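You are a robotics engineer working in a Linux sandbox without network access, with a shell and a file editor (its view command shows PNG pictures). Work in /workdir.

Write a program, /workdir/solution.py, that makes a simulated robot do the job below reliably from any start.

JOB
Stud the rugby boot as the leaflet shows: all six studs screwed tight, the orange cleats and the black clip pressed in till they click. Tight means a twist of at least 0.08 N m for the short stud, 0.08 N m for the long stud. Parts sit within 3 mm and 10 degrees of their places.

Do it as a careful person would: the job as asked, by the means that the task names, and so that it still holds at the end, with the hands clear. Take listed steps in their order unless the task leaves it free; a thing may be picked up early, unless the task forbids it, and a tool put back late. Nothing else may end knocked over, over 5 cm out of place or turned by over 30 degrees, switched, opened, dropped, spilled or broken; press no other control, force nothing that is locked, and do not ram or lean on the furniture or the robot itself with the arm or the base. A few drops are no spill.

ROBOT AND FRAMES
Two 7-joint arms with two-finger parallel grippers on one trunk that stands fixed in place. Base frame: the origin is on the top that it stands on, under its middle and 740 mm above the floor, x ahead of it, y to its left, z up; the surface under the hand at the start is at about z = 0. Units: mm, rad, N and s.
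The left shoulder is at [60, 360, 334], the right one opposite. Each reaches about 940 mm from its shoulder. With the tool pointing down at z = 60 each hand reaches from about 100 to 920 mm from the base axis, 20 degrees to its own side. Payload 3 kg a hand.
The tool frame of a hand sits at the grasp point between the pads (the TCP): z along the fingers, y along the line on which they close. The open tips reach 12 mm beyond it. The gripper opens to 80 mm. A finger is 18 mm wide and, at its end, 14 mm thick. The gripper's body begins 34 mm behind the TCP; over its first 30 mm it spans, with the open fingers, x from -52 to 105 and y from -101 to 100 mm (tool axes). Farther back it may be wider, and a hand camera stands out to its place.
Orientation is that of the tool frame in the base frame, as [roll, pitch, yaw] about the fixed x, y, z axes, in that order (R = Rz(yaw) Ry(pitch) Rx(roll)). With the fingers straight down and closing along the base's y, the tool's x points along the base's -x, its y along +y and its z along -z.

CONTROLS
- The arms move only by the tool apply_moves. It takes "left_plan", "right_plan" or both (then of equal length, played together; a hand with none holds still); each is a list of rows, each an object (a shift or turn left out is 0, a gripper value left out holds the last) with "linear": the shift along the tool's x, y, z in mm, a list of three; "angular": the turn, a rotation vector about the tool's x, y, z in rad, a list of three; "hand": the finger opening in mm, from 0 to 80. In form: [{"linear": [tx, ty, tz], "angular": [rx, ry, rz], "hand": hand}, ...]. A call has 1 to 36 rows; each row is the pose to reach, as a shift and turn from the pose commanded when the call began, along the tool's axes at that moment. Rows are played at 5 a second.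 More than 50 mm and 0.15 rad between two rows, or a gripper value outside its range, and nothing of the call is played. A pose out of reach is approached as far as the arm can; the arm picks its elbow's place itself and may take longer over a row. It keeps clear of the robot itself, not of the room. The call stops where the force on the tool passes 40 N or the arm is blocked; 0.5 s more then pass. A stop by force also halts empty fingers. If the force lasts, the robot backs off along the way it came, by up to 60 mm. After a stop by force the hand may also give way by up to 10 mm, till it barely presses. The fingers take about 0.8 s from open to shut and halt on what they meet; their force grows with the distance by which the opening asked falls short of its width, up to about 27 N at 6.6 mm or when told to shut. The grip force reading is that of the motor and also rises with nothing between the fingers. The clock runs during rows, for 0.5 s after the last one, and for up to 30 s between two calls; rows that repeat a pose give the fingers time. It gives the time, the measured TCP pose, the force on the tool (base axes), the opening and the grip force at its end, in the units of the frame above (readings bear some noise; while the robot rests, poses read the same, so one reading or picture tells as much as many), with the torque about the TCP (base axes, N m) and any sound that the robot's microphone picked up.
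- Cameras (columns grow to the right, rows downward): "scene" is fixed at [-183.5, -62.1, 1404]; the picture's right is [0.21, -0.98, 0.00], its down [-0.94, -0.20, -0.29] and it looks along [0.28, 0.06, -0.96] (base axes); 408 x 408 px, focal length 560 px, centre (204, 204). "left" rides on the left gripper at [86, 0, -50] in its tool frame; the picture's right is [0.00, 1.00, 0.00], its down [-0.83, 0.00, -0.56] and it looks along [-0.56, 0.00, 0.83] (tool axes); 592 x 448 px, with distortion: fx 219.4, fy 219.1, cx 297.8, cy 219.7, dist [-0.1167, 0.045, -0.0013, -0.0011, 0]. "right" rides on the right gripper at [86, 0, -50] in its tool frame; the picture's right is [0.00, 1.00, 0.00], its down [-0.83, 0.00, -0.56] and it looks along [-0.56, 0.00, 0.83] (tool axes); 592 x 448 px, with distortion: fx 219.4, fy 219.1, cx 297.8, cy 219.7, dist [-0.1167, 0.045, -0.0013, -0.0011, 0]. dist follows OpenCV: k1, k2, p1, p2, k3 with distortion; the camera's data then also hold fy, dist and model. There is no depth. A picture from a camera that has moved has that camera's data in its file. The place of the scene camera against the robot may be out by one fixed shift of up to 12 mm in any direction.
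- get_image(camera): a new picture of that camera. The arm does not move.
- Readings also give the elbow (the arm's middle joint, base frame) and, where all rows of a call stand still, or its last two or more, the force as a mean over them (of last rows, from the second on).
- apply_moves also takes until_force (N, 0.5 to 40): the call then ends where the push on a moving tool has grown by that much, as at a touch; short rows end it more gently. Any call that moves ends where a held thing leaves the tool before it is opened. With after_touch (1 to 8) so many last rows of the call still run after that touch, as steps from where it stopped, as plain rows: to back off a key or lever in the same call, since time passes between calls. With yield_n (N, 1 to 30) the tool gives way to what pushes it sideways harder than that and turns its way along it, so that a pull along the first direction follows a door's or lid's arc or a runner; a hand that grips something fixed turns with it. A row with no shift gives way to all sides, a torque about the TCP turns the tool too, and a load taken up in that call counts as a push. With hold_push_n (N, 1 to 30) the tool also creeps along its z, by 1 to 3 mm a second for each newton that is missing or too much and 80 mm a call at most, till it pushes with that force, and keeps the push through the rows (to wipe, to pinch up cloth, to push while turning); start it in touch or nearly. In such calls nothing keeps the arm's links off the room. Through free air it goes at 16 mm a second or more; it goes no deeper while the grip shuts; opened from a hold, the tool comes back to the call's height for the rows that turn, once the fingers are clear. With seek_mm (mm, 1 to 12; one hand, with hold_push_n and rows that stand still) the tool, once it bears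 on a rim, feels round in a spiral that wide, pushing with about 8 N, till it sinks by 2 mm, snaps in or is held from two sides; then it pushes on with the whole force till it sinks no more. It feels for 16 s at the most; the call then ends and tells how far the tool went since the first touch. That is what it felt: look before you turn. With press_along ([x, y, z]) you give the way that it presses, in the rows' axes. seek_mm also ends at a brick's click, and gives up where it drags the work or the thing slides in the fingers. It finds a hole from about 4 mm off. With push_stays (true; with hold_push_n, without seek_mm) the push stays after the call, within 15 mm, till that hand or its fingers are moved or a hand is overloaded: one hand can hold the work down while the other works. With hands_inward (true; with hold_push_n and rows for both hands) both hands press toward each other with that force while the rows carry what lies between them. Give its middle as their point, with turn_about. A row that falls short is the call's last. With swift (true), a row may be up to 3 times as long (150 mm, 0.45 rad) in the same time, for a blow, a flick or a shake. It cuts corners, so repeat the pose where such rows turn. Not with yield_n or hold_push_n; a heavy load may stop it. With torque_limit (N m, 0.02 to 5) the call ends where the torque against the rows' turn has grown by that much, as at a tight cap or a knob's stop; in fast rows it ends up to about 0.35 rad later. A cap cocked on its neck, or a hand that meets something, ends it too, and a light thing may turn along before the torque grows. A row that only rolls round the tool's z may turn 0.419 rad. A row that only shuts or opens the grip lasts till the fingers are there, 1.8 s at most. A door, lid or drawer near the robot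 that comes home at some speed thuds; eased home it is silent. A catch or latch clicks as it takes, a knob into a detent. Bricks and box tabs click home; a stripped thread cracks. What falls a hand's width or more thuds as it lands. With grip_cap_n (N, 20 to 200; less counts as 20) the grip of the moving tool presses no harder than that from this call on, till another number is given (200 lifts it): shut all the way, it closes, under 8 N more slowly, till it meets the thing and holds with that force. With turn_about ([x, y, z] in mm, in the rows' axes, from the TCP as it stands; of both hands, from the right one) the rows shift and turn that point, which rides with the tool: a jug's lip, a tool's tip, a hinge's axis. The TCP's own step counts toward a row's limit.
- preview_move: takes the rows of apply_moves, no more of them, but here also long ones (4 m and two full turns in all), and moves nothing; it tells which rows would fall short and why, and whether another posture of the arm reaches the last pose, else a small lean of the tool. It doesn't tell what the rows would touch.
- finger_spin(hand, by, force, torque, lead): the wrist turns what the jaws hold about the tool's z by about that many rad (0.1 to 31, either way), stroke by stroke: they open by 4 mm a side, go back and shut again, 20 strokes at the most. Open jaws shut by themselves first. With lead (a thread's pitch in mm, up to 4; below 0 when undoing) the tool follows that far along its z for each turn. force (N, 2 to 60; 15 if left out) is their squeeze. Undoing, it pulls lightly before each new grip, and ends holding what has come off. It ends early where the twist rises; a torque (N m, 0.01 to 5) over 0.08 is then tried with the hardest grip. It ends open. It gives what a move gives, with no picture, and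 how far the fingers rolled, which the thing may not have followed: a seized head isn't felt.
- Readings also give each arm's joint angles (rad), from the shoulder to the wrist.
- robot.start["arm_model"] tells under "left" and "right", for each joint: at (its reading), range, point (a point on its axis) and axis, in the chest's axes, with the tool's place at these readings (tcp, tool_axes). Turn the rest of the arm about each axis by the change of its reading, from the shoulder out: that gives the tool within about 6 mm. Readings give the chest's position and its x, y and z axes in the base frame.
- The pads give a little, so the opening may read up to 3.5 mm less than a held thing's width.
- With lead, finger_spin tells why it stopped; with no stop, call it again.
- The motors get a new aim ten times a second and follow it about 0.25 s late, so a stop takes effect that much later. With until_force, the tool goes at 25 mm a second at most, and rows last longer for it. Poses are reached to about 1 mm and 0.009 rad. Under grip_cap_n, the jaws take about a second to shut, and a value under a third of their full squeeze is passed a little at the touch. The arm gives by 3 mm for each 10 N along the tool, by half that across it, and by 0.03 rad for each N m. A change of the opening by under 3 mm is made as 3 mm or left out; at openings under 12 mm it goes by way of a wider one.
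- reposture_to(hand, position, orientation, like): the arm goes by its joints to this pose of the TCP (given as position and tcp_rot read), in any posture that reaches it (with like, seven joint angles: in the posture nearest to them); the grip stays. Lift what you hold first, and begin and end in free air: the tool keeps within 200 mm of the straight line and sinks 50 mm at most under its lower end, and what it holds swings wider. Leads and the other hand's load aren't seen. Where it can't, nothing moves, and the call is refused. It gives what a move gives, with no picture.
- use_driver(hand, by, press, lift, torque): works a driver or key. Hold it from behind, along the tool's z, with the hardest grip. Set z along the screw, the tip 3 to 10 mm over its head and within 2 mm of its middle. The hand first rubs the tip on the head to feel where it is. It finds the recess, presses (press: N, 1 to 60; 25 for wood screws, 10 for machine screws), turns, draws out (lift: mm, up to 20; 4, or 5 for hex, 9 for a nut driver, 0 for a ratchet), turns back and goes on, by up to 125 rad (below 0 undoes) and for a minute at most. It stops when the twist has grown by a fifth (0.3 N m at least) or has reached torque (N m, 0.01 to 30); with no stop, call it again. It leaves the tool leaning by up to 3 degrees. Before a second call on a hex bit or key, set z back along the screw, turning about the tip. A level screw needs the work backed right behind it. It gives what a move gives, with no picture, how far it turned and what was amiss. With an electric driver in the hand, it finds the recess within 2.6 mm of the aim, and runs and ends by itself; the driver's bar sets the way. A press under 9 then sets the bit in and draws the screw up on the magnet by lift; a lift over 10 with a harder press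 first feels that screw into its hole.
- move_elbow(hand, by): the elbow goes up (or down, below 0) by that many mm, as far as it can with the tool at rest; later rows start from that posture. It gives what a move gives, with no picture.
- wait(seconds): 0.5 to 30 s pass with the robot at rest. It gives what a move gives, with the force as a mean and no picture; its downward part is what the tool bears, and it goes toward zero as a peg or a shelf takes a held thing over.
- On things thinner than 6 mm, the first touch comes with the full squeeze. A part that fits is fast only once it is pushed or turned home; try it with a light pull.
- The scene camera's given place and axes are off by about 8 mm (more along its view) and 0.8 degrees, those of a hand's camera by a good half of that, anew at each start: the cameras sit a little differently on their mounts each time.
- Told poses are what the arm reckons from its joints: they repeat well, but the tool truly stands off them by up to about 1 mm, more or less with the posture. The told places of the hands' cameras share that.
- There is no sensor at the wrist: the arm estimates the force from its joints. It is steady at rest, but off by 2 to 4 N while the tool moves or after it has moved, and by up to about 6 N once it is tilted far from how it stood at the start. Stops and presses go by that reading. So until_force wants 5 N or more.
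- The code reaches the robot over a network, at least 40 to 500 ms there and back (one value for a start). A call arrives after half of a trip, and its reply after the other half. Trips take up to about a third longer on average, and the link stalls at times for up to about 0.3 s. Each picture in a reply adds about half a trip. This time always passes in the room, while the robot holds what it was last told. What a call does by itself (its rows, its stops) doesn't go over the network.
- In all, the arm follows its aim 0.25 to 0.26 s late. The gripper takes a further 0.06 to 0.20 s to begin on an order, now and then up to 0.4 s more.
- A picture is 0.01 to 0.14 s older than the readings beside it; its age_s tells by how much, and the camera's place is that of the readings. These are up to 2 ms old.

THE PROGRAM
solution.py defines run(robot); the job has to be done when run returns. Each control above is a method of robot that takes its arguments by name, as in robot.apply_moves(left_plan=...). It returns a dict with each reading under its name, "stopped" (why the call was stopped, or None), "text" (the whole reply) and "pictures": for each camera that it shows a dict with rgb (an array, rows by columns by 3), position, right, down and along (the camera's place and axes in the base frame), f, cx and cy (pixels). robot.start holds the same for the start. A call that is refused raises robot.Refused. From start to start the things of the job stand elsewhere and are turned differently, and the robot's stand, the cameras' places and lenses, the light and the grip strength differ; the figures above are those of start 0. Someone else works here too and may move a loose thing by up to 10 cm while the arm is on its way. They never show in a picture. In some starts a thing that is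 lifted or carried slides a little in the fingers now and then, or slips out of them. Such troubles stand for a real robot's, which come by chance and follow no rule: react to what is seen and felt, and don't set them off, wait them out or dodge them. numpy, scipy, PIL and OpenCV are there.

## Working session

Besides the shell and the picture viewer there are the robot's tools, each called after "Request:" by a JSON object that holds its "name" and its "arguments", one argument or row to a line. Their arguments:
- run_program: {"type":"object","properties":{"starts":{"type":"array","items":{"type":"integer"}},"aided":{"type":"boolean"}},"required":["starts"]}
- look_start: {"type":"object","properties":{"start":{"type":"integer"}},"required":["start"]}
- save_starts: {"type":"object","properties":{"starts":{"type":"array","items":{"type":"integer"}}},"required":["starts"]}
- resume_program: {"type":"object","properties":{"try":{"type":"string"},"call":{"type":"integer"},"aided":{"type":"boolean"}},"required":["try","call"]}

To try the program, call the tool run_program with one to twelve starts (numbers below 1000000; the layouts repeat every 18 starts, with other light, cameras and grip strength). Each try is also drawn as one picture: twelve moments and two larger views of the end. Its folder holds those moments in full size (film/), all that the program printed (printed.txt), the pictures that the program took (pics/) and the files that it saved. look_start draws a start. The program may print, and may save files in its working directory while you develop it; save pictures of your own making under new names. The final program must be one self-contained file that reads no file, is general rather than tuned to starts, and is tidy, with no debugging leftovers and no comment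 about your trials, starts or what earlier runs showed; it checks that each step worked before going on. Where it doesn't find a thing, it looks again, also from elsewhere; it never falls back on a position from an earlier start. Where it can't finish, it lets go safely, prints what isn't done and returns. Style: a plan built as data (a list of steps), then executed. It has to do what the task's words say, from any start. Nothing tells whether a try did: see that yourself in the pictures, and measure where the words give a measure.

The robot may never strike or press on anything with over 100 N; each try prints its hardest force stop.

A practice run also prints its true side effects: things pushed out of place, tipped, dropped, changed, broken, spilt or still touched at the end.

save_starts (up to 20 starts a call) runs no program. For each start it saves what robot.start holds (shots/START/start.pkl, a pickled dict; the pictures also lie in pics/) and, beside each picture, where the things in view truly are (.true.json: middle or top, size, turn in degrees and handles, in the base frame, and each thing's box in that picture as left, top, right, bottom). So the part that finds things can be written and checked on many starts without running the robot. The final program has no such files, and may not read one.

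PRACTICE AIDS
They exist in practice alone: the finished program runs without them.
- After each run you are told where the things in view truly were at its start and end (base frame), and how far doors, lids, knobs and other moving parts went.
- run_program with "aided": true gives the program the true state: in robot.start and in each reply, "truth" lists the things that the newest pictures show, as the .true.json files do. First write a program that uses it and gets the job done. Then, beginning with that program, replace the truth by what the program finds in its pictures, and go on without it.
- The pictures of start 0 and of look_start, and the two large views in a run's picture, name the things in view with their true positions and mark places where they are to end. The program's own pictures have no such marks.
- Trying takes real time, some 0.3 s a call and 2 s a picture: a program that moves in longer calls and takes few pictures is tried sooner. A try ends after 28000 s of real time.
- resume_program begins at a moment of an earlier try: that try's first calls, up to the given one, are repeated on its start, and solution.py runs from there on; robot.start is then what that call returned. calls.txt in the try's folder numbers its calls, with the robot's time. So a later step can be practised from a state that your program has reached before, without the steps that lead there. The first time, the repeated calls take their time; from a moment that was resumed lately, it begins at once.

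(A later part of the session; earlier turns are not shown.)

View /tmp/ends.png

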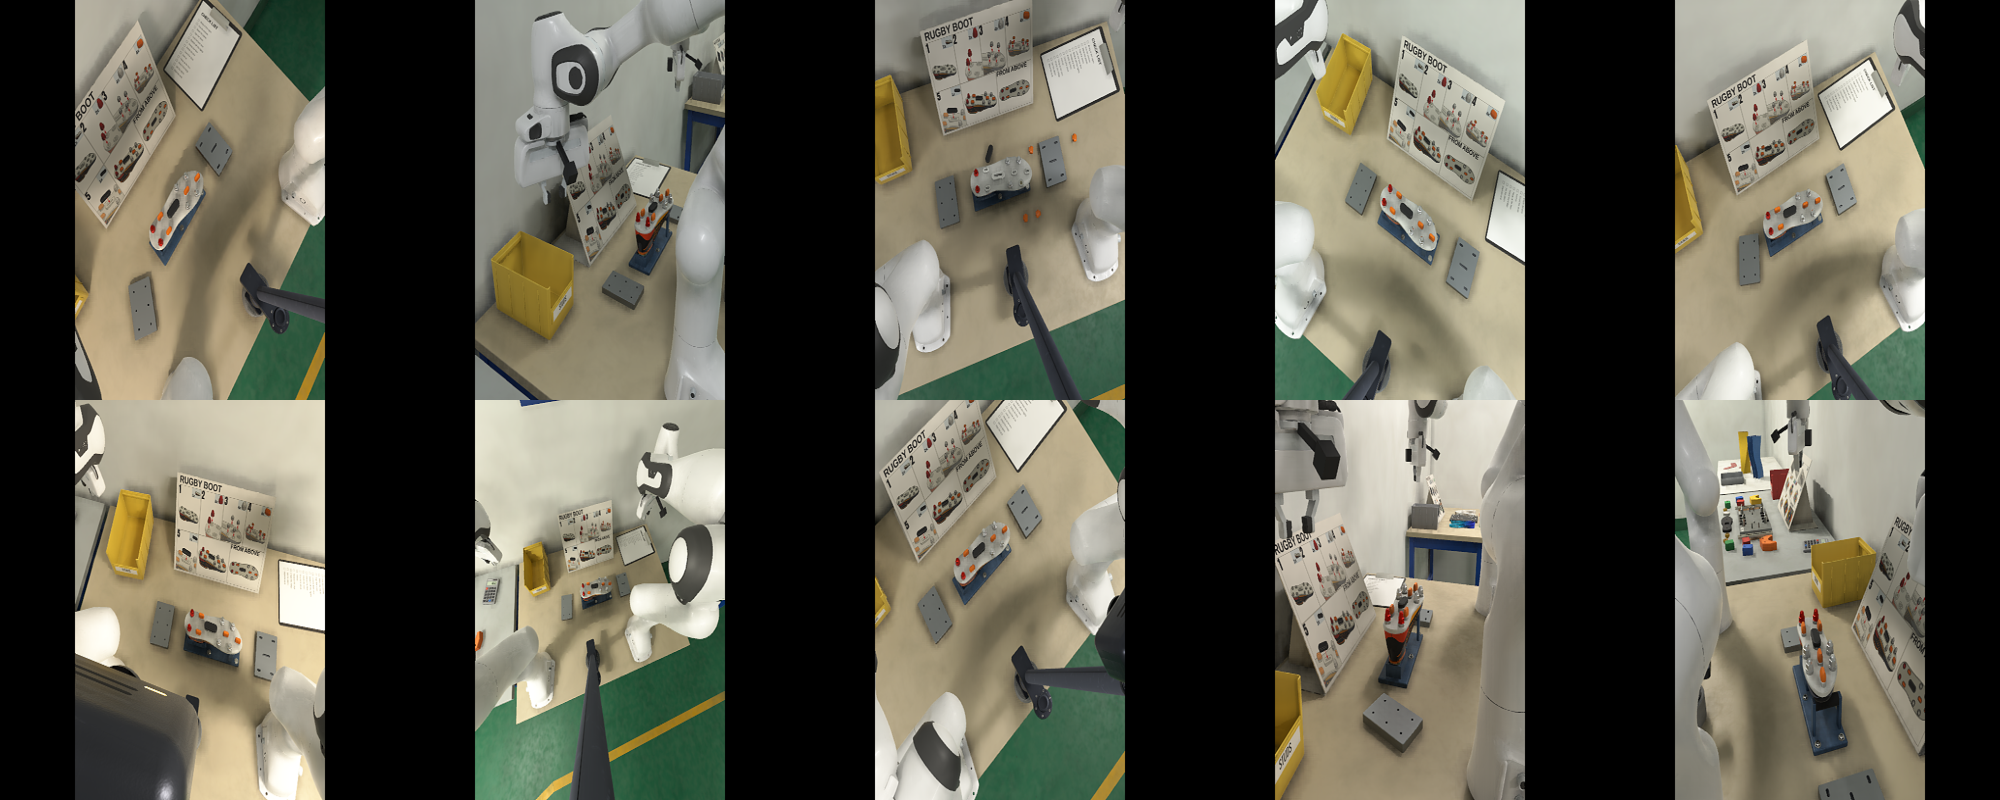

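View /workdir/runs/045_start123/film.png

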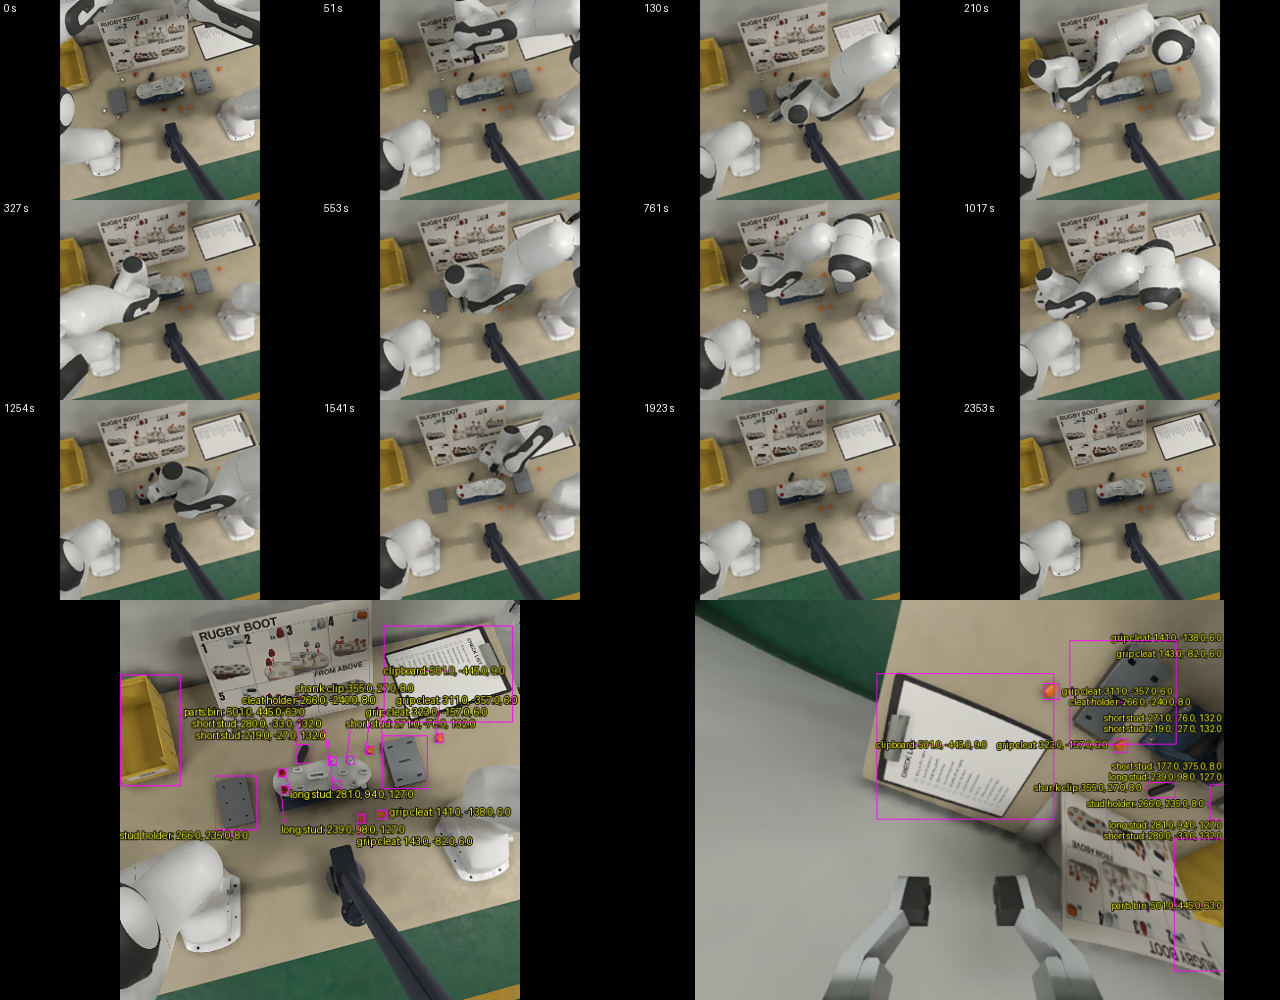

